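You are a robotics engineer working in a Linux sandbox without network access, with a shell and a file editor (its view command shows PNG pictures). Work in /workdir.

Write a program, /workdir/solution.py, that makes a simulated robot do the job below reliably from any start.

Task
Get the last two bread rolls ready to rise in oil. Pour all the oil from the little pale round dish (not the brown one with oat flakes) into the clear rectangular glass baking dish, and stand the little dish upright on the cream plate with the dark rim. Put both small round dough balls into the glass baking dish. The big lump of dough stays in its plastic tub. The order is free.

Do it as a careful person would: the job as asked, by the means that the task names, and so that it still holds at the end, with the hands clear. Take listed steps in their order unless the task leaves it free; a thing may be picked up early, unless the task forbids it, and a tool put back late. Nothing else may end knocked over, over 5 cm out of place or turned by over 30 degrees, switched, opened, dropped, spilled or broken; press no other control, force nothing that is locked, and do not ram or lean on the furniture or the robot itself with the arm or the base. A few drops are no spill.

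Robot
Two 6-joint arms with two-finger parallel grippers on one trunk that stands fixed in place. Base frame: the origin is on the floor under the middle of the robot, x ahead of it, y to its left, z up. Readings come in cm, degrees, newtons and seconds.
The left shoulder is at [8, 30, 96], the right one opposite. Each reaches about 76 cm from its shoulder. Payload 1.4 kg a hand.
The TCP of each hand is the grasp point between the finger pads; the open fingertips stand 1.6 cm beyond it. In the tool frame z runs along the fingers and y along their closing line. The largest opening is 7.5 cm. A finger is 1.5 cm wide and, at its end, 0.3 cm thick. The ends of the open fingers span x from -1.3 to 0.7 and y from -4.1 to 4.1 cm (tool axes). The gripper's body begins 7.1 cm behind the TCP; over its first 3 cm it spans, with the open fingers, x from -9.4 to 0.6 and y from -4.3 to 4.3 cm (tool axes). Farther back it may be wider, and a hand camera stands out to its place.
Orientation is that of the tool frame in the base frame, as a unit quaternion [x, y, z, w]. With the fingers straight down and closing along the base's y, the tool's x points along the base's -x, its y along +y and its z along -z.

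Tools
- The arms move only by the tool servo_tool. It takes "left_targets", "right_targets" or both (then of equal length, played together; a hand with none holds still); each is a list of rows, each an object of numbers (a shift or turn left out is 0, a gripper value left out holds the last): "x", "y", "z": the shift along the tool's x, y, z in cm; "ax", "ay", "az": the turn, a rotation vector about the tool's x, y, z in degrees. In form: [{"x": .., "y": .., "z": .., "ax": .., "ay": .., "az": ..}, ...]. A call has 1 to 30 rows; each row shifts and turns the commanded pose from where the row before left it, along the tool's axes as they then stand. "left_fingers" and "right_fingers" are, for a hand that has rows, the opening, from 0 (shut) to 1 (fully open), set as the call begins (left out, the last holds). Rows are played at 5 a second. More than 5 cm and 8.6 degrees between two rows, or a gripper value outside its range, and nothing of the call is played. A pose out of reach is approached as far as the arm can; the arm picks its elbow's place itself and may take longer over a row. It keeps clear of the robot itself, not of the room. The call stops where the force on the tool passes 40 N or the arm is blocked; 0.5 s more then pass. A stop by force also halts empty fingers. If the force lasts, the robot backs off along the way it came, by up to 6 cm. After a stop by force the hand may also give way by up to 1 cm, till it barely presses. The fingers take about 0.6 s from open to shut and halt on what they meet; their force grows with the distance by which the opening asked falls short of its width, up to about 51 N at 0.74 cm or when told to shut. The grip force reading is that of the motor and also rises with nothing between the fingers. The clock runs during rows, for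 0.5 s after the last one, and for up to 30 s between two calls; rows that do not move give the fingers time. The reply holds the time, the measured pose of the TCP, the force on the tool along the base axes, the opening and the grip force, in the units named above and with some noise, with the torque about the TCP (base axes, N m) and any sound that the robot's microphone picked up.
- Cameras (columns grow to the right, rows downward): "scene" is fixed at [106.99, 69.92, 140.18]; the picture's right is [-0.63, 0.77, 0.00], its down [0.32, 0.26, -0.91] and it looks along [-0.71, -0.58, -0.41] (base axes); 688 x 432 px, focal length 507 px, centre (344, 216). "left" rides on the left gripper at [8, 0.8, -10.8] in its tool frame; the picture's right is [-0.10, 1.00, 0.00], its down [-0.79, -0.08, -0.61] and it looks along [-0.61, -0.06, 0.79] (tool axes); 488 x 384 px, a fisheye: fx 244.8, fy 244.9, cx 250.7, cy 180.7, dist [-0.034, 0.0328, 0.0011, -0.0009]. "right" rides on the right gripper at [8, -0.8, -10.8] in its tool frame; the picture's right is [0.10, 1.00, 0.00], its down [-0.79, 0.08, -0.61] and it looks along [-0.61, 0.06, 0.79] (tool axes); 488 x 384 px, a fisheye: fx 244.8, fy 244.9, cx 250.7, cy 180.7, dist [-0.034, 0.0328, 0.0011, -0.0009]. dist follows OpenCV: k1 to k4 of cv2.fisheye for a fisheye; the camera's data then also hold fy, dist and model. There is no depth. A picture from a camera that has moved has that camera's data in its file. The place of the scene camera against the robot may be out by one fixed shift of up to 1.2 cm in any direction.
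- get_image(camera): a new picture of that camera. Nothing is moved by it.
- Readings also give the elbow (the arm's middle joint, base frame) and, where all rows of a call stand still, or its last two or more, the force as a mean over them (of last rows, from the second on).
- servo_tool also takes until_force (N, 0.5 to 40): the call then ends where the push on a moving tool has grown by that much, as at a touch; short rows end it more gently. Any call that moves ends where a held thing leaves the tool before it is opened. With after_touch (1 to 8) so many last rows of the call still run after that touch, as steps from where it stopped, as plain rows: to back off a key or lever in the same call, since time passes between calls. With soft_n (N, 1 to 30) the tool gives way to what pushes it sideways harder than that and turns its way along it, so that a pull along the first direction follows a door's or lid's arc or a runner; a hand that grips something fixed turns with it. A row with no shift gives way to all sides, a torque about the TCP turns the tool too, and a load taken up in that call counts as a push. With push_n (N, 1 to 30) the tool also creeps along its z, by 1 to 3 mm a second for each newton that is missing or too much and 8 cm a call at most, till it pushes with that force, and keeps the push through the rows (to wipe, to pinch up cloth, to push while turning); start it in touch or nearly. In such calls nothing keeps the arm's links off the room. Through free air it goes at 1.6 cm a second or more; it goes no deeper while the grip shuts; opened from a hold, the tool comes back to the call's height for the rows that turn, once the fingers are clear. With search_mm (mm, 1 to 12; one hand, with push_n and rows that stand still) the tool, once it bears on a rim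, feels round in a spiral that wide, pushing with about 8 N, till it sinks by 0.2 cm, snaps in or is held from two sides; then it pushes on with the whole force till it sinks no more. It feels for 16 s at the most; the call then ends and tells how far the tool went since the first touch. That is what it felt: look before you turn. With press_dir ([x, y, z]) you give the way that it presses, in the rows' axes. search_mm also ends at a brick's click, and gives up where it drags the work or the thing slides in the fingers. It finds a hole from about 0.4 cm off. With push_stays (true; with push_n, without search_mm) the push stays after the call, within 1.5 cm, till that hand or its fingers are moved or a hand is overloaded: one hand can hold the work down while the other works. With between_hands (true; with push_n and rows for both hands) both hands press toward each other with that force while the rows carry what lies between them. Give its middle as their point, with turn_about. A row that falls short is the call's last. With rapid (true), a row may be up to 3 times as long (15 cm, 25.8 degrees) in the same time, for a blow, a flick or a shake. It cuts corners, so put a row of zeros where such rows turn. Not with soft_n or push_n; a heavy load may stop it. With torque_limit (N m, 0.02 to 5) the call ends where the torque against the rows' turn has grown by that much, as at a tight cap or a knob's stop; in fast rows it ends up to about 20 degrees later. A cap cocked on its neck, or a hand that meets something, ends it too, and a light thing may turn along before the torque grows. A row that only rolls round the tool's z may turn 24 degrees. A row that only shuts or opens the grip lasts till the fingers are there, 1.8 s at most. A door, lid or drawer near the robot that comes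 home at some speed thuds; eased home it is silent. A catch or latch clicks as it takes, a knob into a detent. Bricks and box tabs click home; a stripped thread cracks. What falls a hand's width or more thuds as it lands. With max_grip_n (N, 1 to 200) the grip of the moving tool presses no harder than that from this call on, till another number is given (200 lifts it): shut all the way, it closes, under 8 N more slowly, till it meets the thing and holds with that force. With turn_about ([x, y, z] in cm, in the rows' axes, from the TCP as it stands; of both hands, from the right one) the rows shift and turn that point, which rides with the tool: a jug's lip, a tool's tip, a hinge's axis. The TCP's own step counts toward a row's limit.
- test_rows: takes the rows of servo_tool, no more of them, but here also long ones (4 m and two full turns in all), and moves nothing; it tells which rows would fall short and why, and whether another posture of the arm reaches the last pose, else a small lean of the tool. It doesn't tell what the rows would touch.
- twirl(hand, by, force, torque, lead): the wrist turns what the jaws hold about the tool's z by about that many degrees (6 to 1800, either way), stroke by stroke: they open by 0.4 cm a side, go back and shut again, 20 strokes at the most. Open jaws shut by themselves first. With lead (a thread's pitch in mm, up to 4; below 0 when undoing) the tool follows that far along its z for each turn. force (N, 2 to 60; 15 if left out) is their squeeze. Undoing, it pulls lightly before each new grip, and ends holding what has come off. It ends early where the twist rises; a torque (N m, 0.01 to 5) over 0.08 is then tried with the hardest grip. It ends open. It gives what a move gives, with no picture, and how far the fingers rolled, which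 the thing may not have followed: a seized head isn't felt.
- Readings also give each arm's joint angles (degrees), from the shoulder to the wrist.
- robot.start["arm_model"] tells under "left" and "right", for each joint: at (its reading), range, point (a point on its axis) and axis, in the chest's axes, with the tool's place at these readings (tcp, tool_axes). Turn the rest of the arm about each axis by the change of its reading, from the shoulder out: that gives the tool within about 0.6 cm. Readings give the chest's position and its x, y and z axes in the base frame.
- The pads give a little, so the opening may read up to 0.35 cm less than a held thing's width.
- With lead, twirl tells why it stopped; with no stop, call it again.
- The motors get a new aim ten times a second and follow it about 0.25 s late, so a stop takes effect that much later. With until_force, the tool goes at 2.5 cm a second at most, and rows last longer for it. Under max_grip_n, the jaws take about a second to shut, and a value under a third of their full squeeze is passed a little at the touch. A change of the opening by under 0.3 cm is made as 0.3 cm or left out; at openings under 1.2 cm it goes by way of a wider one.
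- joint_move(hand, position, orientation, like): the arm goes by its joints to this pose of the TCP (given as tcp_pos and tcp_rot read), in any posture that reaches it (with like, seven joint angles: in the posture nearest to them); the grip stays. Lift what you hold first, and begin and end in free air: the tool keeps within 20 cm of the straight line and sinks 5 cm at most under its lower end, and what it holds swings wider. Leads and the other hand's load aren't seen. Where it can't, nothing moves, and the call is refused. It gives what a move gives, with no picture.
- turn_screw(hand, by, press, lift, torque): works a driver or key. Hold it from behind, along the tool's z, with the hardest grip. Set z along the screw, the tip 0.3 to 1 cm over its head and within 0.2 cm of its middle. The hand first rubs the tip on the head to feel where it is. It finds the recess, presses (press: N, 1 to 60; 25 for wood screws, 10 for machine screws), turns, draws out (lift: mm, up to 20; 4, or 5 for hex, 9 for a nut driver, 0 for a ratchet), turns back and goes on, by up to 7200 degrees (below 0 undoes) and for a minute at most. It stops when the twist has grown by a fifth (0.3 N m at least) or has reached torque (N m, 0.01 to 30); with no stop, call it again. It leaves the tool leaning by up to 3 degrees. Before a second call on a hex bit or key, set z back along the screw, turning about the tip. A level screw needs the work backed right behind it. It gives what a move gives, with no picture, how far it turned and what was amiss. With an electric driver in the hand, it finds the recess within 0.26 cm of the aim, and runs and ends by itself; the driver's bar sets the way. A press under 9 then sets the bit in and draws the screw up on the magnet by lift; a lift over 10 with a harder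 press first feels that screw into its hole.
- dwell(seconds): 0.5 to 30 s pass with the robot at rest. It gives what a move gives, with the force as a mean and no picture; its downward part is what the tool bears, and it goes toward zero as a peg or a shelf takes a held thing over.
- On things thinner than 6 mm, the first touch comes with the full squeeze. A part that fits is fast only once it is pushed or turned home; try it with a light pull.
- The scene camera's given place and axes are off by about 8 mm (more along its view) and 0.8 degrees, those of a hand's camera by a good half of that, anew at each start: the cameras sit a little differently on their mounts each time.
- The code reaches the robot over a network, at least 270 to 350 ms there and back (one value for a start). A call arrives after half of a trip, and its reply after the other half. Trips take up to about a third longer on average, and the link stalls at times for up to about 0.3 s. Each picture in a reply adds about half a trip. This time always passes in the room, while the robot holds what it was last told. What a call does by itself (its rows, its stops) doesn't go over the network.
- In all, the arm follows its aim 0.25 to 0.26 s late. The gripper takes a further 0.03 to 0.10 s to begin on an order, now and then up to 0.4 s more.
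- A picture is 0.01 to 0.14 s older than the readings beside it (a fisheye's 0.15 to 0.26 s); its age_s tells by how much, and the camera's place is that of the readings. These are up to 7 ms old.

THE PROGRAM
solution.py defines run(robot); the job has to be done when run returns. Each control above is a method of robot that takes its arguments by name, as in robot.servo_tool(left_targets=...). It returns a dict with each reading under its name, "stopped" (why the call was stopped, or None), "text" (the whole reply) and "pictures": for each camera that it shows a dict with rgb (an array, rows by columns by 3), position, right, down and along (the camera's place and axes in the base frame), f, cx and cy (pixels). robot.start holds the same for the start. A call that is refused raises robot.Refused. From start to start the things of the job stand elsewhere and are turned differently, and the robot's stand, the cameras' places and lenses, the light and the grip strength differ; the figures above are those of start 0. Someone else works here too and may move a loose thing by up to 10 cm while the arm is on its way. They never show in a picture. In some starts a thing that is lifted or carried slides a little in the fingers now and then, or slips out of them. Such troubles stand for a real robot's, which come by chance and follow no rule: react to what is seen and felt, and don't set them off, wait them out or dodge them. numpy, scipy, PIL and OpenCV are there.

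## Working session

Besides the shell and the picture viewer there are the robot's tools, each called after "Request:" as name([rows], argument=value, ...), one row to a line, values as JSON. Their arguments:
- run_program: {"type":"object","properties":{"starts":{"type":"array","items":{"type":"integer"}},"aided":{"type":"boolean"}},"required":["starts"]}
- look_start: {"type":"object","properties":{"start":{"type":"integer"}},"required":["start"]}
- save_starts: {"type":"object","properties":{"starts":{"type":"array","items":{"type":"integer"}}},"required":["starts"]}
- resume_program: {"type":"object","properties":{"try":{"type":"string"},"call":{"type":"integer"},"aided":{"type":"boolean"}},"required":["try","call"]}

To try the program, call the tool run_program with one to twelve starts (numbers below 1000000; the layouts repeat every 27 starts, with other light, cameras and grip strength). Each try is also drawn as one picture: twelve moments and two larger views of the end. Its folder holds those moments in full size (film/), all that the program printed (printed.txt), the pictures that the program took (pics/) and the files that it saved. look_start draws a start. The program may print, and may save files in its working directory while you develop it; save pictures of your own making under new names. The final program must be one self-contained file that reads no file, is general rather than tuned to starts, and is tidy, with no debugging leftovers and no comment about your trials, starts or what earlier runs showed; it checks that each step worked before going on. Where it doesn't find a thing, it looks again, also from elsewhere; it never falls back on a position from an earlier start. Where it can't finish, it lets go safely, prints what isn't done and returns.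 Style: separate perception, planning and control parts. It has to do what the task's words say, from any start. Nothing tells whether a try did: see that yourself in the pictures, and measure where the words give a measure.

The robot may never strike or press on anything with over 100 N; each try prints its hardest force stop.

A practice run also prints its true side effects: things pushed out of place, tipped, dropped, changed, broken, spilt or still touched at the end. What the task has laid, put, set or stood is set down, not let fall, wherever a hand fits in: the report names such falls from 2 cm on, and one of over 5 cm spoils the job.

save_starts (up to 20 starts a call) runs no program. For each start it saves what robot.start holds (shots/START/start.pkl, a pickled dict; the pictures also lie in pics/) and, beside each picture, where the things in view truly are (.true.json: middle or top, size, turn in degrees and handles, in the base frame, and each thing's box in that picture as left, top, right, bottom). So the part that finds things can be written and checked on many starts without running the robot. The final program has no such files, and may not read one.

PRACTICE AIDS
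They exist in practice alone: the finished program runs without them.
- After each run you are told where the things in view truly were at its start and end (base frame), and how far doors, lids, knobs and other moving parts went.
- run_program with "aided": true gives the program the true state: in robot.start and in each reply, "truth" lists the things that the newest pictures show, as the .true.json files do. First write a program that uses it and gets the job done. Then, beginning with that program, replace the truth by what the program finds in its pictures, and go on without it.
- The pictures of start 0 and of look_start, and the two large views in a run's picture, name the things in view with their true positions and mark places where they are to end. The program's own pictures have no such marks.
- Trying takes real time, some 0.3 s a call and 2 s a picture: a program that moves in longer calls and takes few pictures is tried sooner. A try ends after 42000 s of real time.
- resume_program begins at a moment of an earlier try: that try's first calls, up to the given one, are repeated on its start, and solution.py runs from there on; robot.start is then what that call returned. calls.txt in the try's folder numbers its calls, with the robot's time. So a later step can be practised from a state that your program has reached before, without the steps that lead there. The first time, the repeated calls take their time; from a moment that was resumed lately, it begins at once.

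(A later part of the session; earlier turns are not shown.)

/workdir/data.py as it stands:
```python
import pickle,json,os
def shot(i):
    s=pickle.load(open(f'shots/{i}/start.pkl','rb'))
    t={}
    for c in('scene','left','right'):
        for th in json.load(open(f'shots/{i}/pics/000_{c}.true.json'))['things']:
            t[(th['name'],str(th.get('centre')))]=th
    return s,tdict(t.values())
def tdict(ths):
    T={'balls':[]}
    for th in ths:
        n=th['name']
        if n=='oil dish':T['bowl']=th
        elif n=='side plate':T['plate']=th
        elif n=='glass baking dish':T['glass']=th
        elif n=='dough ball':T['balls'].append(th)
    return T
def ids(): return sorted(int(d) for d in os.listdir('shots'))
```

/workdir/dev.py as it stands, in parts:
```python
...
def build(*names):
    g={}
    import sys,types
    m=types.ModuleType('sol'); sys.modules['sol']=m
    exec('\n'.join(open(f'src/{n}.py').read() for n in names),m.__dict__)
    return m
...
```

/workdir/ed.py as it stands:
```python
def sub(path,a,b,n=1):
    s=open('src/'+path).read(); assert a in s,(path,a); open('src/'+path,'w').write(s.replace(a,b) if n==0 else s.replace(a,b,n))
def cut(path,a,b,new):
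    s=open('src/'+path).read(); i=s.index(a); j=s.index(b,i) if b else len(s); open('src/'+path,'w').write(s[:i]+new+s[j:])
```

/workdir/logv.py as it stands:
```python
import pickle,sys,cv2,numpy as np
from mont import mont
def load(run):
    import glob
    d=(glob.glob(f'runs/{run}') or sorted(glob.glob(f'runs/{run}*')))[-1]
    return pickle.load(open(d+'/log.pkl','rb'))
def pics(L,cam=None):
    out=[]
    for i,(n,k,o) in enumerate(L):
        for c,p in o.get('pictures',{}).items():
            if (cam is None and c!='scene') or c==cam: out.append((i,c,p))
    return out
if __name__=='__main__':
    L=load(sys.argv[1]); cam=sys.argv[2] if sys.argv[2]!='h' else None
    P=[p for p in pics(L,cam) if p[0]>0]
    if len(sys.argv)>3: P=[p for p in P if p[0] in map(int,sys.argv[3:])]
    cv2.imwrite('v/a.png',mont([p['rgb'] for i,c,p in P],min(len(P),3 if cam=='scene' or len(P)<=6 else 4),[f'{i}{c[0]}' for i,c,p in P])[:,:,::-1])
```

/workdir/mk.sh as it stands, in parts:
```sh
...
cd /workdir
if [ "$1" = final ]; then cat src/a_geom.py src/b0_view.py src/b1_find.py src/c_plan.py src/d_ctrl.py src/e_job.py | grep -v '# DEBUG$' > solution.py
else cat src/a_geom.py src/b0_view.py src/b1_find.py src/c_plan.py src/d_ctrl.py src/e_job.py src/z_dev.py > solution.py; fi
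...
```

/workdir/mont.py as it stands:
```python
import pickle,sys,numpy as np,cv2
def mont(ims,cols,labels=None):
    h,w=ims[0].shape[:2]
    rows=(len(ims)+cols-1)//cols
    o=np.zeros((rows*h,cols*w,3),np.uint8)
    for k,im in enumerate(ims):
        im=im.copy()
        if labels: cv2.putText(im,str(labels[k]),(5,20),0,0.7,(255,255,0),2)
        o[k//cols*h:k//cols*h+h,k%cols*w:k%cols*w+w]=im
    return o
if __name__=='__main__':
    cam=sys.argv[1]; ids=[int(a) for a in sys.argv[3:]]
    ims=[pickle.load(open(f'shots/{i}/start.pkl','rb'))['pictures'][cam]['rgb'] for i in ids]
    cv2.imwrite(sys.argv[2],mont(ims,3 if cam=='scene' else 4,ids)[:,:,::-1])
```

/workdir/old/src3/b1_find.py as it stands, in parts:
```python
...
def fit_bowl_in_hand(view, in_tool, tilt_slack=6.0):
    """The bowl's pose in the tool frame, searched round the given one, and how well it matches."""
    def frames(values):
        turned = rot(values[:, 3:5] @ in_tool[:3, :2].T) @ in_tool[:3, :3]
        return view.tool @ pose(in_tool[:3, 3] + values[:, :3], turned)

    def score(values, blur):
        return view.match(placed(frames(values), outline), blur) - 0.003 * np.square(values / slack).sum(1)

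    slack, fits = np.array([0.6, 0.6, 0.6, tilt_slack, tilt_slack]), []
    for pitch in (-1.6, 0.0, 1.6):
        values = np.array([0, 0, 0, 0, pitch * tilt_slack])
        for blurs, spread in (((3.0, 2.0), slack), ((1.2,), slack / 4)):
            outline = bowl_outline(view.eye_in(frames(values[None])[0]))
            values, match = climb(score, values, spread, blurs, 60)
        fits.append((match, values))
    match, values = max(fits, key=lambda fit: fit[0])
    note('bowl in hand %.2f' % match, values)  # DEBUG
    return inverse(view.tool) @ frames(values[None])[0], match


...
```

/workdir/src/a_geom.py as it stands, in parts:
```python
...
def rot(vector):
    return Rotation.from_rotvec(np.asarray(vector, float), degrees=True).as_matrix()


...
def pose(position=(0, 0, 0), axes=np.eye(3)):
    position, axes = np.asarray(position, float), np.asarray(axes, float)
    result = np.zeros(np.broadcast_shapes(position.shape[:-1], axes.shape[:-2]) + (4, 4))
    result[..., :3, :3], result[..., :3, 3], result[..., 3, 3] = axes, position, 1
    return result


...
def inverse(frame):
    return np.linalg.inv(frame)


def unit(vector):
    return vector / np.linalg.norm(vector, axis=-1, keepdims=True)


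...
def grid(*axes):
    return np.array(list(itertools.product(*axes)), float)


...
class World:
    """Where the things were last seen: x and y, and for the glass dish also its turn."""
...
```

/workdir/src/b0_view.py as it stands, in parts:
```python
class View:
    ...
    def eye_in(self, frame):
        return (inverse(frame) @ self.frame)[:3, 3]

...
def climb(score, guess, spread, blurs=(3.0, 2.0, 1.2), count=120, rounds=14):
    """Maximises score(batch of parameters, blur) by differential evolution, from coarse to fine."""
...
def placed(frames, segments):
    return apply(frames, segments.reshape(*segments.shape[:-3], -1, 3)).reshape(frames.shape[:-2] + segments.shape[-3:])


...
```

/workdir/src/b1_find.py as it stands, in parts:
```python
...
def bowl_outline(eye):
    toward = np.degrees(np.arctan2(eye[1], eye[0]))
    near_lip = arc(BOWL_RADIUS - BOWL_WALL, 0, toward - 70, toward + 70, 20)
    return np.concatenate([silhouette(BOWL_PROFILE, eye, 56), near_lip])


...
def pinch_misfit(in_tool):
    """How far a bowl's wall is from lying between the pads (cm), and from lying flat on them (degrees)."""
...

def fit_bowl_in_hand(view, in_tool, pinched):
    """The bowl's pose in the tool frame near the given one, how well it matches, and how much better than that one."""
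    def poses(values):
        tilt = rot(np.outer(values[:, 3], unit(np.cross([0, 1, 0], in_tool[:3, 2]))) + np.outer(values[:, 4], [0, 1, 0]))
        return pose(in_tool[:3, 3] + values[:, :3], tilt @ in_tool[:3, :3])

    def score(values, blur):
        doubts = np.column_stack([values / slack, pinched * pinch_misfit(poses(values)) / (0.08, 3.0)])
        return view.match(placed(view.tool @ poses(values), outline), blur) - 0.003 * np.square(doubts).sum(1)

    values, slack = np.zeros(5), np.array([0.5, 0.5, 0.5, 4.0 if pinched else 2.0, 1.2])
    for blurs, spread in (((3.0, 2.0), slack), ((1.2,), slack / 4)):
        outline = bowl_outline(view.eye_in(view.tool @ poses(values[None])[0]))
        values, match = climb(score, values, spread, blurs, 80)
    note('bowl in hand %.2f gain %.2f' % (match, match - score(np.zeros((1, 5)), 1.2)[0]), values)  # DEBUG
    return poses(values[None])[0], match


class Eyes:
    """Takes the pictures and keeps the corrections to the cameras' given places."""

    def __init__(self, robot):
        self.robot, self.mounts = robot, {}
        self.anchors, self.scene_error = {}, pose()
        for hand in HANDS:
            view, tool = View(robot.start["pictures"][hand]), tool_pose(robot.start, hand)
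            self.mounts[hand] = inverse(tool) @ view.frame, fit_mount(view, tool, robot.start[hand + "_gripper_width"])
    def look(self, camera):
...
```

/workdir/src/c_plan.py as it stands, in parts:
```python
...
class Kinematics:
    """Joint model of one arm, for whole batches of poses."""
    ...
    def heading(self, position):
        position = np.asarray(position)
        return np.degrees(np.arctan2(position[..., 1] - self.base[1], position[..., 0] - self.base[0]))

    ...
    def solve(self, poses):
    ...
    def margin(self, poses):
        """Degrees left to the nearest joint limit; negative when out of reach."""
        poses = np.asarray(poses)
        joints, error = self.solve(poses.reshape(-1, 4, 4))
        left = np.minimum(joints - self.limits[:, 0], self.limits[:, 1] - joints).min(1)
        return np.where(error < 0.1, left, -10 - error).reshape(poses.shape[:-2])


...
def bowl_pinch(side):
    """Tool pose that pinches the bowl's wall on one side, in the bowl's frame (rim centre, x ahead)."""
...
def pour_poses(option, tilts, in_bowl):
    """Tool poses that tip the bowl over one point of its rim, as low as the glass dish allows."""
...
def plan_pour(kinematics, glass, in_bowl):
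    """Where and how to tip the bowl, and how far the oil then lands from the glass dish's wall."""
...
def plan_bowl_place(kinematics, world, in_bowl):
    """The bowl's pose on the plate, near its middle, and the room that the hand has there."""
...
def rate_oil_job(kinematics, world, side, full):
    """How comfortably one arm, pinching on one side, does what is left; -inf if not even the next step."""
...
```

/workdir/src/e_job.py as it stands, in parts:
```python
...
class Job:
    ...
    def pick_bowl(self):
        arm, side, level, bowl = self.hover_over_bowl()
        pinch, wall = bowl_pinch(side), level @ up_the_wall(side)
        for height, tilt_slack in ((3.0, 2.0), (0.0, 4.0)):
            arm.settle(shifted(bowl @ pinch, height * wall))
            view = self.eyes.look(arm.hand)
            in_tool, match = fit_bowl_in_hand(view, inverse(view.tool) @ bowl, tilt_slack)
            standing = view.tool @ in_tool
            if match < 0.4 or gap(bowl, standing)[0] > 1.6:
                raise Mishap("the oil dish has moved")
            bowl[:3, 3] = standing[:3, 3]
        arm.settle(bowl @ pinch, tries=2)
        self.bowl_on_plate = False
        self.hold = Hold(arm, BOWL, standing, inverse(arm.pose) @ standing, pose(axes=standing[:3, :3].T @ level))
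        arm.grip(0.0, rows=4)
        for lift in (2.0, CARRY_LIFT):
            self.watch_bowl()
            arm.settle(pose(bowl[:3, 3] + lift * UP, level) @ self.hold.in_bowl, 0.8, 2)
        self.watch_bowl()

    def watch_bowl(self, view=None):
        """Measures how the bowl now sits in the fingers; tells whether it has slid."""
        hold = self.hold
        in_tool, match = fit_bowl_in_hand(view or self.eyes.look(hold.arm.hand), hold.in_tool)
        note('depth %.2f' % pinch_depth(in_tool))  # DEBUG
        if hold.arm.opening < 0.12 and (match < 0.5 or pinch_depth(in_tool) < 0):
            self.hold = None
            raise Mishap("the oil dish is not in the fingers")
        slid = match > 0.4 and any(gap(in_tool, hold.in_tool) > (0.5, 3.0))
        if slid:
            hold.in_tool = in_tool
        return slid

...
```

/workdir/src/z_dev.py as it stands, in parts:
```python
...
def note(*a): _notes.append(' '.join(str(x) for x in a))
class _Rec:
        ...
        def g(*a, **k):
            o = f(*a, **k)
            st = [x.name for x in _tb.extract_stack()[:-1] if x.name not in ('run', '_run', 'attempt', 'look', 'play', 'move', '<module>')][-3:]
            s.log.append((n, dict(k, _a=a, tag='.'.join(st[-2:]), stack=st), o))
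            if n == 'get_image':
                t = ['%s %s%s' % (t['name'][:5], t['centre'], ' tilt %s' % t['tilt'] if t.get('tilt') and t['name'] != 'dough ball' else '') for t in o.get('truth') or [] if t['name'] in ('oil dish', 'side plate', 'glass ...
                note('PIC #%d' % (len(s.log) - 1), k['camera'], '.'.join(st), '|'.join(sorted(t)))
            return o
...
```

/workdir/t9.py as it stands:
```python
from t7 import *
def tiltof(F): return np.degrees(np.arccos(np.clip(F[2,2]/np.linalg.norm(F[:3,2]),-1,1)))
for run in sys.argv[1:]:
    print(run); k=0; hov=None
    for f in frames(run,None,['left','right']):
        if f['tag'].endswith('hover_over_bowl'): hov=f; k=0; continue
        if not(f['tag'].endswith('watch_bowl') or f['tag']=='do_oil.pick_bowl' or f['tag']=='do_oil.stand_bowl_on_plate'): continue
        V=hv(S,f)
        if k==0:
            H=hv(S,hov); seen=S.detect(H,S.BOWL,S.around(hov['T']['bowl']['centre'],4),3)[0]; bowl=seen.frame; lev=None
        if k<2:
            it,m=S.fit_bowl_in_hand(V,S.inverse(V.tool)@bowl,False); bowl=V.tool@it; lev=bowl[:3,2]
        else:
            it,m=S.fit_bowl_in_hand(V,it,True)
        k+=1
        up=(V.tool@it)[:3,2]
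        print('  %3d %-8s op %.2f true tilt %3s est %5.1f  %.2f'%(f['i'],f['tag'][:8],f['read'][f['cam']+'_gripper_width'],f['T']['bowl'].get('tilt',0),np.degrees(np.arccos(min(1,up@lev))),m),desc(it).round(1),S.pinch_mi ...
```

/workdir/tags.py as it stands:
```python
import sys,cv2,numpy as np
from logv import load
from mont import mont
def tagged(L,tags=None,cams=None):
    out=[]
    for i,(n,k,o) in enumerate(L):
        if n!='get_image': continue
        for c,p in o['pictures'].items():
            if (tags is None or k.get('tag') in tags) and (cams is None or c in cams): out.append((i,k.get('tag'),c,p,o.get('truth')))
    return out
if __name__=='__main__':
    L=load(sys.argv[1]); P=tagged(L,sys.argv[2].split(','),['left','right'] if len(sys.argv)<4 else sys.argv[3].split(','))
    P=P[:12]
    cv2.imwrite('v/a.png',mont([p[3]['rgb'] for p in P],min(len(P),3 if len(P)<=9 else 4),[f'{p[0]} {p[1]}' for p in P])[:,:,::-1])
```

```bash
cd /workdir && python - <<'E'
from ed import *
cut('b1_find.py','def fit_bowl_in_hand','class Eyes','''def fit_bowl_in_hand(view, in_tool, pinched):
    """The bowl's pose in the tool frame near the given one, how well that matches, and how much better."""
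    def poses(values):
        return pose(in_tool[:3, 3] + values[:, :3], rot(values[:, 3:] @ tilt_axes) @ in_tool[:3, :3])

    def score(values, blur):
        bowls = poses(values)
        edge_on = np.maximum(0, 1.2 - np.abs(view.eye_in(view.tool @ bowls)[:, 2]))
        doubts = np.column_stack([values / slack, edge_on / 0.17, pinched * pinch_misfit(bowls) / (0.08, 3.0)])
        return view.match(placed(view.tool @ bowls, outline), blur) - 0.003 * np.square(doubts).sum(1)

    tilt_axes = np.array([unit(np.cross([0, 1, 0], in_tool[:3, 2])), [0, 1, 0]])
    values, slack = np.zeros(5), np.array([0.5, 0.5, 0.5, 4.0 if pinched else 2.0, 1.2])
    for blurs, spread in (((3.0, 2.0), slack), ((1.2,), slack / 4)):
        outline = bowl_outline(view.eye_in(view.tool @ poses(values[None])[0]))
        values, match = climb(score, values, spread, blurs, 80)
    note('bowl in hand %.2f gain %.2f' % (match, match - score(np.zeros((1, 5)), 1.2)[0]), values)  # DEBUG
    return poses(values[None])[0], match, match - score(np.zeros((1, 5)), 1.2)[0]


''')
sub('b0_view.py',"return (inverse(frame) @ self.frame)[:3, 3]","return (inverse(frame) @ self.frame)[..., :3, 3]")
E
sed -i 's/it,m=S.fit_bowl/it,m,g=S.fit_bowl/; s/est %5.1f  %.2f/est %5.1f  %.2f g %.2f/; s/up@lev))),m)/up@lev))),m,g)/; s/,S.pinch_misfit(it))/)/' t9.py
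python t9.py 014_start22 014_start5 014_start17 013_start0 013_start3 & python t9.py 014_start3 013_start17 013_start22 012_start0 012_start22 > /tmp/b.txt; wait; cat /tmp/b.txt
```

```text
014_start22
   19 do_oil.p op 2.62 true tilt   0 est   0.0  0.81 g 0.04 [  0.5   1.8  14.3 -44.1  -1.9]
   21 do_oil.p op 2.62 true tilt   0 est   0.0  0.60 g 0.17 [ -0.1  -1.5  14.7 -44.3   1.4]
   25 pick_bow op 0.88 true tilt   1 est   2.4  0.52 g 0.40 [  0.   -7.3  16.9 -45.    1.9]
   28 pick_bow op 0.88 true tilt   8 est   8.6  0.57 g 0.12 [ -0.   -6.8  16.3 -46.    1.8]
   31 pick_bow op 0.88 true tilt   3 est   4.3  0.63 g 0.02 [ -0.   -6.8  16.3 -46.4   1.7]
   34 pour.wat op 0.84 true tilt   2 est   3.5  0.68 g 0.26 [ -0.   -7.8  18.5 -44.2   1.9]
   39 pour.wat op 0.84 true tilt 112 est 114.1  0.69 g 0.04 [ -0.   -7.7  18.4 -43.6   1.9]
   41 stand_bo op 0.84 true tilt   2 est   3.7  0.67 g 0.02 [ -0.   -7.   18.2 -44.2   1.8]
   46 do_oil.s op 0.84 true tilt   2 est   3.8  0.64 g 0.04 [  0.   -8.1  18.2 -43.6   1.9]
   51 do_oil.s op 0.84 true tilt   7 est   8.0  0.70 g 0.00 [  0.   -7.6  17.9 -43.6   1.8]
   56 do_oil.s op 0.84 true tilt   3 est   3.7  0.64 g 0.01 [  0.   -7.3  17.9 -43.9   1.8]
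014_start5
   19 do_oil.p op 2.62 true tilt   0 est   0.0  0.79 g 0.17 [  0.4  -5.9  16.4 -45.9  -1.3]
   21 do_oil.p op 2.62 true tilt   0 est   0.0  0.64 g 0.15 [ -0.3  -3.9  16.2 -45.4   1.3]
   24 pick_bow op 0.65 true tilt   5 est   5.3  0.62 g 0.44 [ -0.   -4.3  11.  -46.    1.4]
   27 pick_bow op 0.65 true tilt   4 est   3.9  0.69 g 0.07 [ -0.1  -6.9  11.2 -45.4   1.4]
   29 pick_bow op 0.65 true tilt   3 est   4.0  0.73 g 0.03 [ -0.   -6.4  11.9 -45.8   1.4]
   32 pour.wat op 0.65 true tilt   4 est   4.9  0.71 g 0.01 [ -0.   -6.3  11.8 -45.8   1.4]
   37 pour.wat op 0.62 true tilt 112 est 111.3  0.70 g 0.17 [ -0.1  -6.6  11.1 -45.    1.4]
   39 stand_bo op 0.25 true tilt   6 est   8.1  0.67 g 0.48 [ -0.1  -2.   15.  -45.7   0.9]
   44 do_oil.s op 0.25 true tilt   2 est   2.8  0.67 g 0.03 [  0.   -0.9  14.5 -45.4   0.8]
   49 do_oil.s op 0.25 true tilt   5 est   6.7  0.67 g 0.01 [  0.   -0.9  14.5 -45.1   0.8]
014_start17
   19 do_oil.p op 2.59 true tilt   0 est   0.0  0.75 g 0.40 [  0.7  -6.1  15.2 -47.6  -1.3]
   21 do_oil.p op 2.59 true tilt   0 est   0.0  0.64 g 0.10 [ -0.1  -3.9  14.8 -46.7   1.3]
   24 pick_bow op 0.84 true tilt   1 est   0.6  0.55 g 0.33 [ -0.   -7.2  15.5 -46.1   1.8]
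   27 pick_bow op 0.84 true tilt   2 est   1.8  0.65 g 0.02 [ -0.   -7.5  15.8 -45.7   1.8]
   29 pick_bow op 0.84 true tilt   1 est   2.2  0.64 g 0.05 [ -0.  -10.3  15.9 -46.9   1.9]
   32 pour.wat op 0.84 true tilt   4 est   3.9  0.59 g 0.04 [ -0.   -9.1  16.3 -46.8   1.8]
   37 pour.wat op 0.84 true tilt 114 est 110.6  0.62 g 0.04 [ -0.1  -8.2  15.9 -46.4   1.8]
   39 stand_bo op 0.84 true tilt   3 est   2.9  0.62 g 0.04 [ -0.   -8.9  15.5 -47.    1.8]
   44 do_oil.s op 0.84 true tilt   2 est   2.4  0.68 g 0.03 [ -0.   -9.4  16.1 -47.    1.8]
013_start0
014_start3
   21 do_oil.p op 2.63 true tilt   0 est   0.0  0.84 g 0.12 [  0.4  -6.4  15.6 -45.2  -1.8]
   25 do_oil.p op 2.63 true tilt   0 est   0.0  0.54 g 0.34 [  0.1   0.8  13.8 -43.9   1.5]
   28 pick_bow op 0.34 true tilt   2 est   1.2  0.53 g 0.36 [ -0.1  -3.   12.8 -45.1   1. ]
   31 pick_bow op 0.34 true tilt   1 est   1.3  0.57 g 0.05 [ -0.1  -2.1  12.1 -44.2   0.9]
   33 pick_bow op 0.34 true tilt   1 est   0.9  0.65 g 0.07 [ -0.1  -3.   13.7 -45.6   1. ]
   37 pour.wat op 0.33 true tilt   1 est   5.3  0.66 g 0.02 [ -0.1  -2.9  14.3 -45.7   1.1]
   42 pour.wat op 0.33 true tilt 108 est 113.3  0.70 g 0.05 [ -0.1  -2.8  14.  -45.    1.1]
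   44 stand_bo op 0.33 true tilt   1 est   5.3  0.65 g 0.04 [ -0.1  -2.   13.8 -45.4   1. ]
   49 do_oil.s op 0.33 true tilt   3 est   4.5  0.64 g 0.03 [ -0.   -1.8  13.9 -45.1   1. ]
013_start17Traceback (most recent call last):
  File "/workdir/t9.py", line 10, in <module>
    H=hv(S,hov); seen=S.detect(H,S.BOWL,S.around(hov['T']['bowl']['centre'],4),3)[0]; bowl=seen.frame; lev=None
  File "/workdir/ev_find.py", line 9, in hv
    if f['cam']=='scene': return S.View(f['pic'])
       ~^^^^^^^
TypeError: 'NoneType' object is not subscriptable
Traceback (most recent call last):
  File "/workdir/t9.py", line 10, in <module>
    H=hv(S,hov); seen=S.detect(H,S.BOWL,S.around(hov['T']['bowl']['centre'],4),3)[0]; bowl=seen.frame; lev=None
  File "/workdir/ev_find.py", line 9, in hv
    if f['cam']=='scene': return S.View(f['pic'])
       ~^^^^^^^
TypeError: 'NoneType' object is not subscriptable
```

```bash
cd /workdir && python - <<'E'
from ed import *
sub('b1_find.py','''    note('bowl in hand %.2f gain %.2f' % (match, match - score(np.zeros((1, 5)), 1.2)[0]), values)  # DEBUG
    return poses(values[None])[0], match, match - score(np.zeros((1, 5)), 1.2)[0]''','''    note('bowl in hand %.2f' % match, values)  # DEBUG
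    return poses(values[None])[0], match''')
sub('b1_find.py','near the given one, how well that matches, and how much better."""','near the given one, and how well it matches."""')
sub('b1_find.py','np.array([0.5, 0.5, 0.5, 4.0 if pinched else 2.0, 1.2])','np.array([0.5, 0.5, 0.5, *((5.0, 3.5) if pinched else (2.0, 1.5))])')
E
sed -i 's/it,m,g=S.fit_bowl/it,m=S.fit_bowl/; s/ g %.2f//; s/,m,g)/,m)/' t9.py
python t9.py 014_start22 014_start5 014_start17 & python t9.py 014_start3 014_start8 014_start11 > /tmp/b.txt; wait; cat /tmp/b.txt
```

```text
014_start22
   19 do_oil.p op 2.62 true tilt   0 est   0.0  0.81 [  0.5   1.6  14.3 -44.   -1.9]
   21 do_oil.p op 2.62 true tilt   0 est   0.0  0.60 [ -0.2  -1.6  14.7 -44.3   1.4]
   25 pick_bow op 0.88 true tilt   1 est   2.6  0.52 [  0.   -7.3  17.  -45.    1.9]
   28 pick_bow op 0.88 true tilt   8 est   8.7  0.57 [ -0.   -7.2  16.4 -46.1   1.8]
   31 pick_bow op 0.88 true tilt   3 est   4.2  0.63 [ -0.   -7.1  16.3 -46.4   1.7]
   34 pour.wat op 0.84 true tilt   2 est   3.5  0.69 [ -0.   -7.9  18.5 -44.2   1.9]
   39 pour.wat op 0.84 true tilt 112 est 114.2  0.69 [ -0.   -7.7  18.5 -43.5   1.9]
   41 stand_bo op 0.84 true tilt   2 est   3.6  0.68 [ -0.   -7.   18.2 -44.1   1.8]
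   46 do_oil.s op 0.84 true tilt   2 est   3.6  0.64 [  0.   -7.9  18.1 -43.6   1.8]
   51 do_oil.s op 0.84 true tilt   7 est   7.9  0.69 [  0.   -7.6  18.  -43.6   1.8]
   56 do_oil.s op 0.84 true tilt   3 est   3.7  0.64 [  0.   -7.5  17.9 -43.9   1.8]
014_start5
   19 do_oil.p op 2.62 true tilt   0 est   0.0  0.79 [  0.4  -6.2  16.4 -46.   -1.3]
   21 do_oil.p op 2.62 true tilt   0 est   0.0  0.64 [ -0.3  -4.   16.2 -45.3   1.3]
   24 pick_bow op 0.65 true tilt   5 est   5.3  0.62 [ -0.   -4.2  11.1 -46.    1.4]
   27 pick_bow op 0.65 true tilt   4 est   3.9  0.69 [ -0.1  -6.9  11.3 -45.4   1.4]
   29 pick_bow op 0.65 true tilt   3 est   4.0  0.73 [ -0.1  -6.6  11.8 -45.8   1.4]
   32 pour.wat op 0.65 true tilt   4 est   5.0  0.71 [ -0.   -6.4  11.9 -45.8   1.4]
   37 pour.wat op 0.62 true tilt 112 est 111.2  0.70 [ -0.1  -6.5  11.1 -45.    1.4]
   39 stand_bo op 0.25 true tilt   6 est   8.0  0.67 [ -0.1  -1.8  14.9 -45.7   0.9]
   44 do_oil.s op 0.25 true tilt   2 est   2.8  0.67 [  0.   -0.7  14.7 -45.4   0.8]
   49 do_oil.s op 0.25 true tilt   5 est   6.8  0.66 [  0.   -0.6  14.3 -45.2   0.8]
014_start17
   19 do_oil.p op 2.59 true tilt   0 est   0.0  0.75 [  0.7  -6.   15.1 -47.6  -1.3]
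   21 do_oil.p op 2.59 true tilt   0 est   0.0  0.64 [ -0.1  -4.1  14.8 -46.7   1.3]
   24 pick_bow op 0.84 true tilt   1 est   0.8  0.55 [ -0.   -7.4  15.6 -46.1   1.8]
   27 pick_bow op 0.84 true tilt   2 est   1.7  0.65 [ -0.   -7.7  15.8 -45.6   1.8]
   29 pick_bow op 0.84 true tilt   1 est   2.1  0.64 [ -0.  -10.3  15.8 -47.    1.8]
   32 pour.wat op 0.84 true tilt   4 est   3.9  0.59 [ -0.   -9.   16.2 -46.9   1.8]
   37 pour.wat op 0.84 true tilt 114 est 110.7  0.62 [ -0.1  -8.5  15.9 -46.3   1.8]
   39 stand_bo op 0.84 true tilt   3 est   2.8  0.62 [ -0.   -8.8  15.3 -46.9   1.8]
   44 do_oil.s op 0.84 true tilt   2 est   2.4  0.68 [ -0.   -9.1  16.1 -47.    1.8]
014_start3
   21 do_oil.p op 2.63 true tilt   0 est   0.0  0.84 [  0.4  -6.6  15.6 -45.2  -1.7]
   25 do_oil.p op 2.63 true tilt   0 est   0.0  0.54 [  0.1   0.9  13.7 -44.    1.5]
   28 pick_bow op 0.34 true tilt   2 est   1.0  0.53 [ -0.1  -3.   12.9 -45.    1.1]
   31 pick_bow op 0.34 true tilt   1 est   1.1  0.57 [ -0.1  -2.4  12.2 -44.2   0.9]
   33 pick_bow op 0.34 true tilt   1 est   0.9  0.66 [ -0.1  -3.1  13.7 -45.7   1. ]
   37 pour.wat op 0.33 true tilt   1 est   5.3  0.66 [ -0.1  -2.8  14.3 -45.7   1.1]
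   42 pour.wat op 0.33 true tilt 108 est 113.3  0.70 [ -0.1  -2.9  13.9 -45.    1.1]
   44 stand_bo op 0.33 true tilt   1 est   5.3  0.65 [ -0.1  -1.5  13.8 -45.5   1. ]
   49 do_oil.s op 0.33 true tilt   3 est   4.7  0.64 [  0.   -1.7  14.  -45.1   1. ]
014_start8
   19 do_oil.p op 2.62 true tilt   0 est   0.0  0.84 [  0.9  -1.3  15.5 -45.5  -1.6]
   21 do_oil.p op 2.62 true tilt   0 est   0.0  0.55 [  0.1  -1.1  14.6 -44.9   1.3]
   23 pick_bow op 0.70 true tilt   6 est   6.3  0.57 [ -0.   -2.2   8.  -44.2   1.3]
   26 pick_bow op 0.70 true tilt   1 est   2.4  0.62 [ -0.   -3.1   9.3 -45.5   1.4]
   28 pick_bow op 0.70 true tilt   1 est   2.1  0.63 [ -0.   -2.9   9.3 -45.6   1.4]
   58 do_oil.p op 2.58 true tilt   0 est   0.0  0.84 [  0.7   0.   15.4 -45.   -1.4]
   60 do_oil.p op 2.58 true tilt   0 est   0.0  0.52 [  0.    0.4  14.4 -45.4   1.1]
   62 pick_bow op 0.42 true tilt   2 est   1.8  0.49 [ -0.1  -2.4  12.9 -46.7   1.1]
   65 pick_bow op 0.42 true tilt   7 est   5.8  0.55 [ -0.1  -2.9  13.2 -46.9   1.1]
   67 pick_bow op 0.42 true tilt   2 est   0.8  0.62 [ -0.1  -2.4  13.8 -46.8   1.1]
   71 pour.wat op 0.42 true tilt   1 est   1.2  0.66 [ -0.1  -2.3  14.  -46.8   1.1]
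   76 pour.wat op 0.40 true tilt 113 est 111.7  0.65 [ -0.1  -3.6  13.7 -46.2   1.1]
   78 stand_bo op 0.40 true tilt   1 est   1.7  0.67 [ -0.1  -2.3  14.  -46.7   1.1]
   83 do_oil.s op 0.40 true tilt   1 est   1.4  0.63 [ -0.1  -2.6  14.4 -46.4   1.1]
014_start11
   19 do_oil.p op 2.59 true tilt   0 est   0.0  0.84 [  0.3  -0.9  14.8 -45.   -1.5]
   21 do_oil.p op 2.59 true tilt   0 est   0.0  0.56 [ -0.1   1.1  14.2 -45.2   1.1]
   23 pick_bow op 0.34 true tilt   3 est   3.0  0.51 [ -0.1  -2.9  11.3 -46.    0.9]
   26 pick_bow op 0.34 true tilt   8 est   8.6  0.57 [ -0.1  -2.2  11.1 -46.8   0.8]
   29 pick_bow op 0.34 true tilt   9 est   9.3  0.63 [ -0.1  -4.3  13.2 -46.1   1.1]
   59 do_oil.p op 2.64 true tilt   0 est   0.0  0.83 [  0.5  -0.5  14.8 -45.2  -1.6]
   61 do_oil.p op 2.64 true tilt   0 est   0.0  0.56 [ -0.2  -0.5  15.3 -46.    1.3]
   63 pick_bow op 0.66 true tilt   5 est   7.1  0.55 [  0.   -2.3   8.7 -42.8   1.2]
   66 pick_bow op 0.66 true tilt   1 est   1.5  0.61 [ -0.   -4.2   9.6 -44.7   1.3]
   69 pick_bow op 0.66 true tilt   1 est   1.2  0.67 [ -0.   -4.1   9.8 -44.8   1.3]
   73 pour.wat op 0.66 true tilt   2 est   4.0  0.62 [ -0.2  -5.4  10.  -43.9   1.4]
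   76 pour.wat op 0.65 true tilt   2 est   0.8  0.71 [ -0.   -2.1  10.  -44.9   1.3]
   79 pour.wat op 0.65 true tilt   3 est   5.2  0.66 [ -0.1  -4.6   9.7 -44.1   1.4]
   84 pour.wat op 0.65 true tilt 109 est 108.4  0.66 [ -0.1  -3.    8.9 -44.4   1.3]
   86 stand_bo op 0.65 true tilt   4 est   4.6  0.61 [ -0.1  -1.    9.6 -45.2   1.3]
   91 do_oil.s op 0.63 true tilt   1 est   2.1  0.64 [ -0.   -2.7   9.  -44.5   1.3]
```

```bash
cd /workdir && python - <<'E'
from ed import *
sub('e_job.py','for height, tilt_slack in ((3.0, 2.0), (0.0, 4.0)):','for height in (3.0, 0.0):')
sub('e_job.py','fit_bowl_in_hand(view, inverse(view.tool) @ bowl, tilt_slack)','fit_bowl_in_hand(view, inverse(view.tool) @ bowl, False)')
sub('e_job.py','self.eyes.look(hold.arm.hand), hold.in_tool)','self.eyes.look(hold.arm.hand), hold.in_tool, True)')
E
cat > ev_pour.py <<'E'
from dev import *
import time
S=build('a_geom','b0_view','c_plan'); S.note=lambda *a:None
rng=np.random.default_rng(0)
for i in range(int(sys.argv[1]),27,2):
    s,T=shot(i); g=T['glass']
    W=S.World(np.array(T['bowl']['centre'][:2]),np.array(T['plate']['centre'][:2]),np.array([*g['centre'][:2],(g['yaw']+90)%180-90]),[np.array(b['centre'][:2]) for b in T['balls']])
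    K={h:S.Kinematics(s,h) for h in S.HANDS}
    R={(h,side):S.rate_oil_job(K[h],W,side,True)+0.1*(side==(1 if h=='left' else -1)) for h in K for side in(-1,1)}
    h,side=max(R,key=R.get); line='%2d %s%+d '%(i,h[0],side)+' '.join('%5.1f'%v for v in R.values())+' |'; t0=time.time()
    for tx,ty in((0,0),(9,0),(-9,0),(0,7),(0,-7),(7,5),(-7,5),(7,-5),(-7,-5)):
        ib=S.pose(axes=S.rot([tx,ty,0]))@S.bowl_pinch(side)
        line+=' %4.1f/%4.1f'%(S.plan_pour(K[h],W.glass,ib)[1],min(9,S.plan_bowl_place(K[h],W,ib)[1]))
    print(line,'%.1fs'%((time.time()-t0)/9),flush=True)
E
python ev_pour.py 0 > /tmp/a.txt & python ev_pour.py 1 > /tmp/b.txt; wait; cat /tmp/a.txt /tmp/b.txt | sort -n
```

```text
 0 l+1  14.0  14.1  10.4  10.0 |  9.2/ 4.6 -inf/ 5.0  9.2/ 4.0  8.9/ 4.1  9.2/ 4.5 -inf/ 5.0  9.2/ 4.1 -inf/ 4.4  9.2/ 4.4 0.3s
 1 l+1  14.0  14.1  10.2   9.7 |  9.0/ 4.4  4.8/ 4.8  9.0/ 4.3  9.0/ 4.6  9.0/ 4.2 -inf/ 4.5  9.0/ 4.3  6.1/ 4.2  9.0/ 4.2 0.2s
 2 l+1  14.0  14.1  -inf  -inf |  9.2/ 7.4 -inf/ 8.3  9.3/ 6.1  9.2/ 8.1  9.3/ 7.1 -inf/ 8.0  9.3/ 6.5 -inf/ 7.9  9.3/ 6.3 0.3s
 3 l+1  14.0  14.1  14.1  14.0 |  9.0/ 4.8 -inf/ 4.5  9.0/ 4.1  6.9/ 4.2  9.0/ 4.7 -inf/ 4.5  9.0/ 4.1 -inf/ 4.5  9.0/ 4.0 0.3s
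 4 l+1  10.8  14.1  14.1  14.0 |  8.8/ 3.9 -inf/-inf  8.8/ 4.2  8.8/-inf  8.8/ 4.2 -inf/-inf  8.8/ 4.0  4.9/ 4.2  8.8/ 4.3 0.3s
 5 l+1  14.0  14.1  12.0  11.0 |  8.8/ 5.1 -inf/ 5.8  8.8/ 4.0  8.8/ 6.4  8.8/ 4.7 -inf/ 5.4  8.8/ 4.7 -inf/ 5.3  8.8/ 4.0 0.2s
 6 l+1  14.0  14.1  14.1  14.0 |  9.0/ 4.7 -inf/ 4.4  9.0/ 4.2  9.0/ 4.0  9.0/ 4.7 -inf/ 4.1  9.0/ 4.3 -inf/ 4.5  9.0/ 4.2 0.3s
 7 l+1  10.7  14.1  14.1  14.0 |  8.9/ 3.8 -inf/-inf  8.9/ 3.6  8.9/-inf  8.9/ 4.0 -inf/-inf  8.9/ 3.2  6.1/ 3.6  8.9/ 3.9 0.2s
 8 l+1  14.0  14.1  12.3  11.9 |  9.0/ 4.1 -inf/ 4.6  9.0/ 4.2  9.0/ 4.4  9.0/ 4.0 -inf/ 4.7  9.0/ 4.2 -inf/ 4.0  9.0/ 4.1 0.2s
 9 l+1  14.0  14.1  14.1  13.9 |  9.0/ 4.5 -inf/ 4.2  9.0/ 4.1  9.0/ 4.0  9.0/ 4.5 -inf/ 4.1  9.0/ 4.1 -inf/ 4.5  9.0/ 4.0 0.2s
10 r-1   5.0   5.1  14.1  14.0 |  9.0/ 9.0  9.3/ 9.0  7.0/ 9.0  7.0/ 9.0  9.8/ 9.0  9.4/ 9.0 -inf/ 9.0  9.8/ 9.0  9.8/ 9.0 0.2s
11 l+1  14.0  14.1  12.7  13.1 |  8.9/ 4.0  5.9/ 4.4  8.9/ 4.1  8.9/ 4.4  8.9/ 4.7 -inf/ 4.0  8.9/ 4.1  6.8/ 4.6  8.9/ 4.0 0.2s
12 l+1  10.6  14.1  14.1  14.0 |  8.8/ 4.0  5.8/-inf  8.9/ 3.9  8.9/-inf  8.9/ 4.3 -inf/-inf  8.9/ 3.5  8.1/ 3.8  8.9/ 4.2 0.2s
13 l+1  10.5  14.1  14.1  14.0 |  8.8/ 4.0  6.9/-inf  8.9/ 3.9  8.9/-inf  8.9/ 4.3 -inf/-inf  8.9/ 3.5  8.1/ 3.8  8.9/ 4.2 0.2s
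14 l+1  14.0  14.1  -inf  -inf |  9.2/ 4.0 -inf/ 5.2  9.2/ 4.2  9.2/ 4.3  9.2/ 4.8 -inf/ 5.1  9.2/ 4.1  6.2/ 4.6  9.2/ 4.0 0.2s
15 l+1  10.6  14.1  14.1  14.0 |  8.8/ 4.0  6.9/-inf  8.9/ 3.9  8.9/-inf  8.9/ 4.3 -inf/-inf  8.9/ 3.5  8.1/ 3.8  8.9/ 4.2 0.2s
16 l+1  14.0  14.1  -inf  -inf |  9.1/ 7.7 -inf/ 8.7  9.1/ 6.5  9.1/ 8.0  9.1/ 7.3 -inf/ 8.4  9.1/ 7.0 -inf/ 8.3  9.1/ 6.6 0.3s
17 r-1  -inf  -inf  10.3   9.8 |  4.2/ 9.0  6.1/ 9.0 -inf/-inf -inf/-inf  6.1/ 9.0  4.2/ 9.0 -inf/-inf  6.5/ 9.0 -inf/ 9.0 0.5s
18 r+1   5.0   4.1  13.0  13.2 |  7.2/ 6.8  3.8/-inf  9.3/ 5.9  3.8/-inf  9.3/ 5.9 -inf/-inf  7.3/ 6.3  7.1/ 6.8  9.4/ 4.9 0.3s
19 r-1   4.2   3.6  14.1  14.0 |  9.2/ 9.0  9.3/ 9.0  9.2/ 8.9  9.3/ 9.0  9.2/ 9.0  9.3/ 9.0 -inf/ 9.0  9.3/ 9.0  9.2/ 9.0 0.1s
20 l+1  14.0  14.1  12.3  12.1 |  8.9/ 5.3 -inf/ 5.5  8.9/ 4.7  8.9/ 4.9  8.9/ 4.7 -inf/ 5.2  8.9/ 5.3  2.9/ 5.8  8.9/ 4.7 0.3s
21 l+1  14.0  14.1  10.2   9.7 |  9.0/ 4.4  4.8/ 4.8  9.0/ 4.3  9.0/ 4.6  9.0/ 4.2 -inf/ 4.5  9.0/ 4.3  6.1/ 4.2  9.0/ 4.2 0.2s
22 l+1  14.0  14.1  14.1  13.7 |  8.9/ 6.6 -inf/ 6.9  8.9/ 5.3  8.9/ 6.3  8.9/ 6.0 -inf/ 6.6  8.9/ 6.6 -inf/ 7.3  8.9/ 5.3 0.3s
23 l+1  14.0  14.1  10.6  11.1 |  9.0/ 4.1 -inf/ 4.6  9.0/ 4.2  9.0/ 4.3  9.0/ 3.9 -inf/ 4.3  9.0/ 4.1  6.0/ 4.0  9.0/ 4.1 0.2s
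24 l+1  14.0  14.1  10.2   9.7 |  9.0/ 4.4  4.8/ 4.8  9.0/ 4.3  9.0/ 4.6  9.0/ 4.2 -inf/ 4.5  9.0/ 4.3  6.1/ 4.2  9.0/ 4.2 0.2s
25 l-1  14.0  13.0  12.7  13.1 |  9.4/ 3.8  9.5/ 4.3  6.2/ 4.6  9.5/ 1.3  9.5/ 4.1  9.5/ 1.3 -inf/ 1.1  9.5/ 4.2  7.7/ 4.0 0.2s
26 l+1  14.0  14.1  12.2  11.8 |  9.0/ 4.6 -inf/ 4.3  9.0/ 3.9  9.0/ 4.0  9.0/ 4.6 -inf/ 4.0  9.0/ 4.1 -inf/ 4.4  9.0/ 4.3 0.3s
```

```bash
cd /workdir && cat > t10.py <<'E'
from dev import *
S=build('a_geom','b0_view','c_plan'); S.note=lambda *a:None
i=8
s,T=shot(i); g=T['glass']
glass=np.array([*g['centre'][:2],(g['yaw']+90)%180-90]); print(glass)
K=S.Kinematics(s,'left'); print(K.limits.T)
for side in(1,-1):
  o,r=S.plan_pour(K,glass,S.bowl_pinch(side)); print(side,o,r)
  for tx in(0,9*side):
    ib=S.pose(axes=S.rot([tx,0,0]))@S.bowl_pinch(side)
    print(K.solve(S.pour_poses(o,np.linspace(0,112,5),ib))[0].round())
# feasibility over wide option sets
import itertools
for hand,side,i in(('left',1,8),('left',-1,8),('right',-1,17),('right',1,18),('right',-1,10)):
  s,T=shot(i); g=T['glass']; K=S.Kinematics(s,hand); p=np.array(g['centre'][:2]); h=K.heading(p)
  for tx,ty in((9,0),(7,5),(-7,5),(-9,0)):
    ib=S.pose(axes=S.rot([tx,ty,0]))@S.bowl_pinch(side)
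    C=S.grid((-15,0,15,30,45,60),(-30,-15,0,15,30,45),(65,80,95,110,125,140))
    m=K.margin([S.pour_poses([*p,h+side*a,h+side*b,-side*d],np.linspace(0,112,5),ib) for a,b,d in C])
    k=np.argsort(-m.min(1))[:4]
    print(hand,side,i,p,(tx,ty),' '.join('%s:%.0f'%(C[j].astype(int).tolist(),m[j].min()) for j in k),m[k[0]].round())
E
python t10.py
```

```text
[51. 25.  0.]
[[-148.  -88.   20.  -88.    2. -118.]
 [ 173.  118.  175.   88.  178.  118.]]
1 [ 57.    25.    34.38  -5.62 -95.  ] 9.021526539259373
[[   0.   10.   97.   28.  104.   35.]
 [   9.   22.   75.   47.  125.   20.]
 [  16.   29.   69.   44.  142.   -4.]
 [  24.   27.   89.    1.  155.  -47.]
 [  28.   35.  110.  -71.  150. -106.]]
[[   3.   14.   89.   37.  112.   32.]
 [  11.   27.   67.   54.  132.   18.]
 [  19.   32.   66.   44.  149.   -8.]
 [  25.   29.   94.  -19.  160.  -64.]
 [  28.   39.  109.  -85.  147. -122.]]
-1 [ 55.    25.   -45.85  -5.85  95.  ] 9.308890131786029
[[ 12.   5. 102.  28.  76. -34.]
 [  3.  17.  81.  45.  55. -20.]
 [ -6.  24.  76.  42.  38.   3.]
 [-13.  23.  95.   0.  24.  46.]
 [-18.  32. 115. -74.  29. 107.]]
[[  9.   9.  94.  36.  68. -32.]
 [ -0.  22.  74.  52.  48. -19.]
 [ -8.  27.  74.  42.  30.   7.]
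 [-15.  26.  99. -20.  19.  64.]
 [-18.  37. 114. -89.  32. 123.]]
left 1 8 [51. 25.] (9, 0) [-15, -30, 65]:14 [0, -30, 65]:14 [15, -30, 65]:14 [30, -30, 65]:12 [48. 39. 41. 33. 14.]
left 1 8 [51. 25.] (7, 5) [-15, -30, 65]:10 [0, -30, 65]:10 [15, -30, 65]:10 [0, -30, 80]:4 [39. 31. 32. 29. 10.]
left 1 8 [51. 25.] (-7, 5) [-15, -30, 80]:30 [0, -30, 80]:30 [30, -30, 80]:30 [15, -30, 80]:30 [32. 35. 47. 46. 30.]
left 1 8 [51. 25.] (-9, 0) [-15, -30, 80]:33 [0, -30, 80]:33 [30, -30, 80]:33 [15, -30, 80]:33 [41. 42. 51. 52. 33.]
left -1 8 [51. 25.] (9, 0) [-15, -30, 80]:33 [0, -30, 80]:33 [30, -30, 80]:33 [15, -30, 80]:33 [41. 42. 51. 52. 33.]
left -1 8 [51. 25.] (7, 5) [-15, -30, 80]:30 [0, -30, 80]:30 [30, -30, 80]:30 [15, -30, 80]:30 [32. 35. 47. 46. 30.]
left -1 8 [51. 25.] (-7, 5) [-15, -30, 65]:10 [0, -30, 65]:10 [15, -30, 65]:10 [0, -30, 80]:4 [39. 31. 32. 29. 10.]
left -1 8 [51. 25.] (-9, 0) [-15, -30, 65]:14 [0, -30, 65]:14 [15, -30, 65]:14 [30, -30, 65]:12 [48. 39. 41. 33. 14.]
right -1 17 [63.8 17.9] (9, 0) [45, -30, 125]:-32 [45, 0, 125]:-32 [45, -15, 125]:-32 [45, 15, 125]:-32 [-32. -32. -23.  28.  29.]
right -1 17 [63.8 17.9] (7, 5) [45, 0, 125]:-39 [45, 15, 125]:-39 [45, -30, 125]:-39 [45, 30, 125]:-39 [-39. -38. -29. -11.  33.]
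right -1 17 [63.8 17.9] (-7, 5) [60, 0, 140]:-47 [60, 15, 140]:-47 [60, 45, 140]:-47 [60, 30, 140]:-47 [-47. -43. -28.  11.  18.]
right -1 17 [63.8 17.9] (-9, 0) [60, -30, 125]:-46 [60, 0, 125]:-46 [60, -15, 125]:-46 [60, 15, 125]:-46 [-46. -42. -27.  30.  19.]
right 1 18 [62.1 13.1] (9, 0) [30, 0, 110]:-33 [30, -30, 110]:-33 [30, -15, 110]:-33 [30, 15, 110]:-33 [-33. -32. -23.  20.  14.]
right 1 18 [62.1 13.1] (7, 5) [60, -30, 125]:-39 [60, -15, 125]:-40 [60, 0, 140]:-41 [60, 15, 140]:-41 [-39. -39. -17.  45.  10.]
right 1 18 [62.1 13.1] (-7, 5) [45, -30, 125]:-27 [45, -15, 125]:-27 [45, 0, 125]:-28 [45, 15, 125]:-28 [-27. -27.  -1.  50.  19.]
right 1 18 [62.1 13.1] (-9, 0) [45, -30, 125]:-21 [45, -15, 125]:-21 [45, 0, 125]:-21 [45, 15, 125]:-21 [-21. -21.  19.  51.  18.]
right -1 10 [56.4 12.4] (9, 0) [45, 30, 125]:16 [45, 15, 125]:15 [45, 0, 125]:13 [45, 45, 125]:13 [24. 19. 32. 35. 16.]
right -1 10 [56.4 12.4] (7, 5) [45, -30, 125]:-12 [45, -15, 125]:-13 [45, 0, 125]:-13 [60, 0, 140]:-14 [-12. -12.  42.  50.  10.]
right -1 10 [56.4 12.4] (-7, 5) [30, -30, 110]:-25 [30, -15, 110]:-25 [30, 0, 110]:-26 [45, 45, 125]:-26 [-25. -25.  21.  50.  12.]
right -1 10 [56.4 12.4] (-9, 0) [30, -30, 110]:-19 [30, -15, 110]:-19 [30, 0, 110]:-20 [30, 15, 110]:-20 [-19. -19.  35.  43.  10.]
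```

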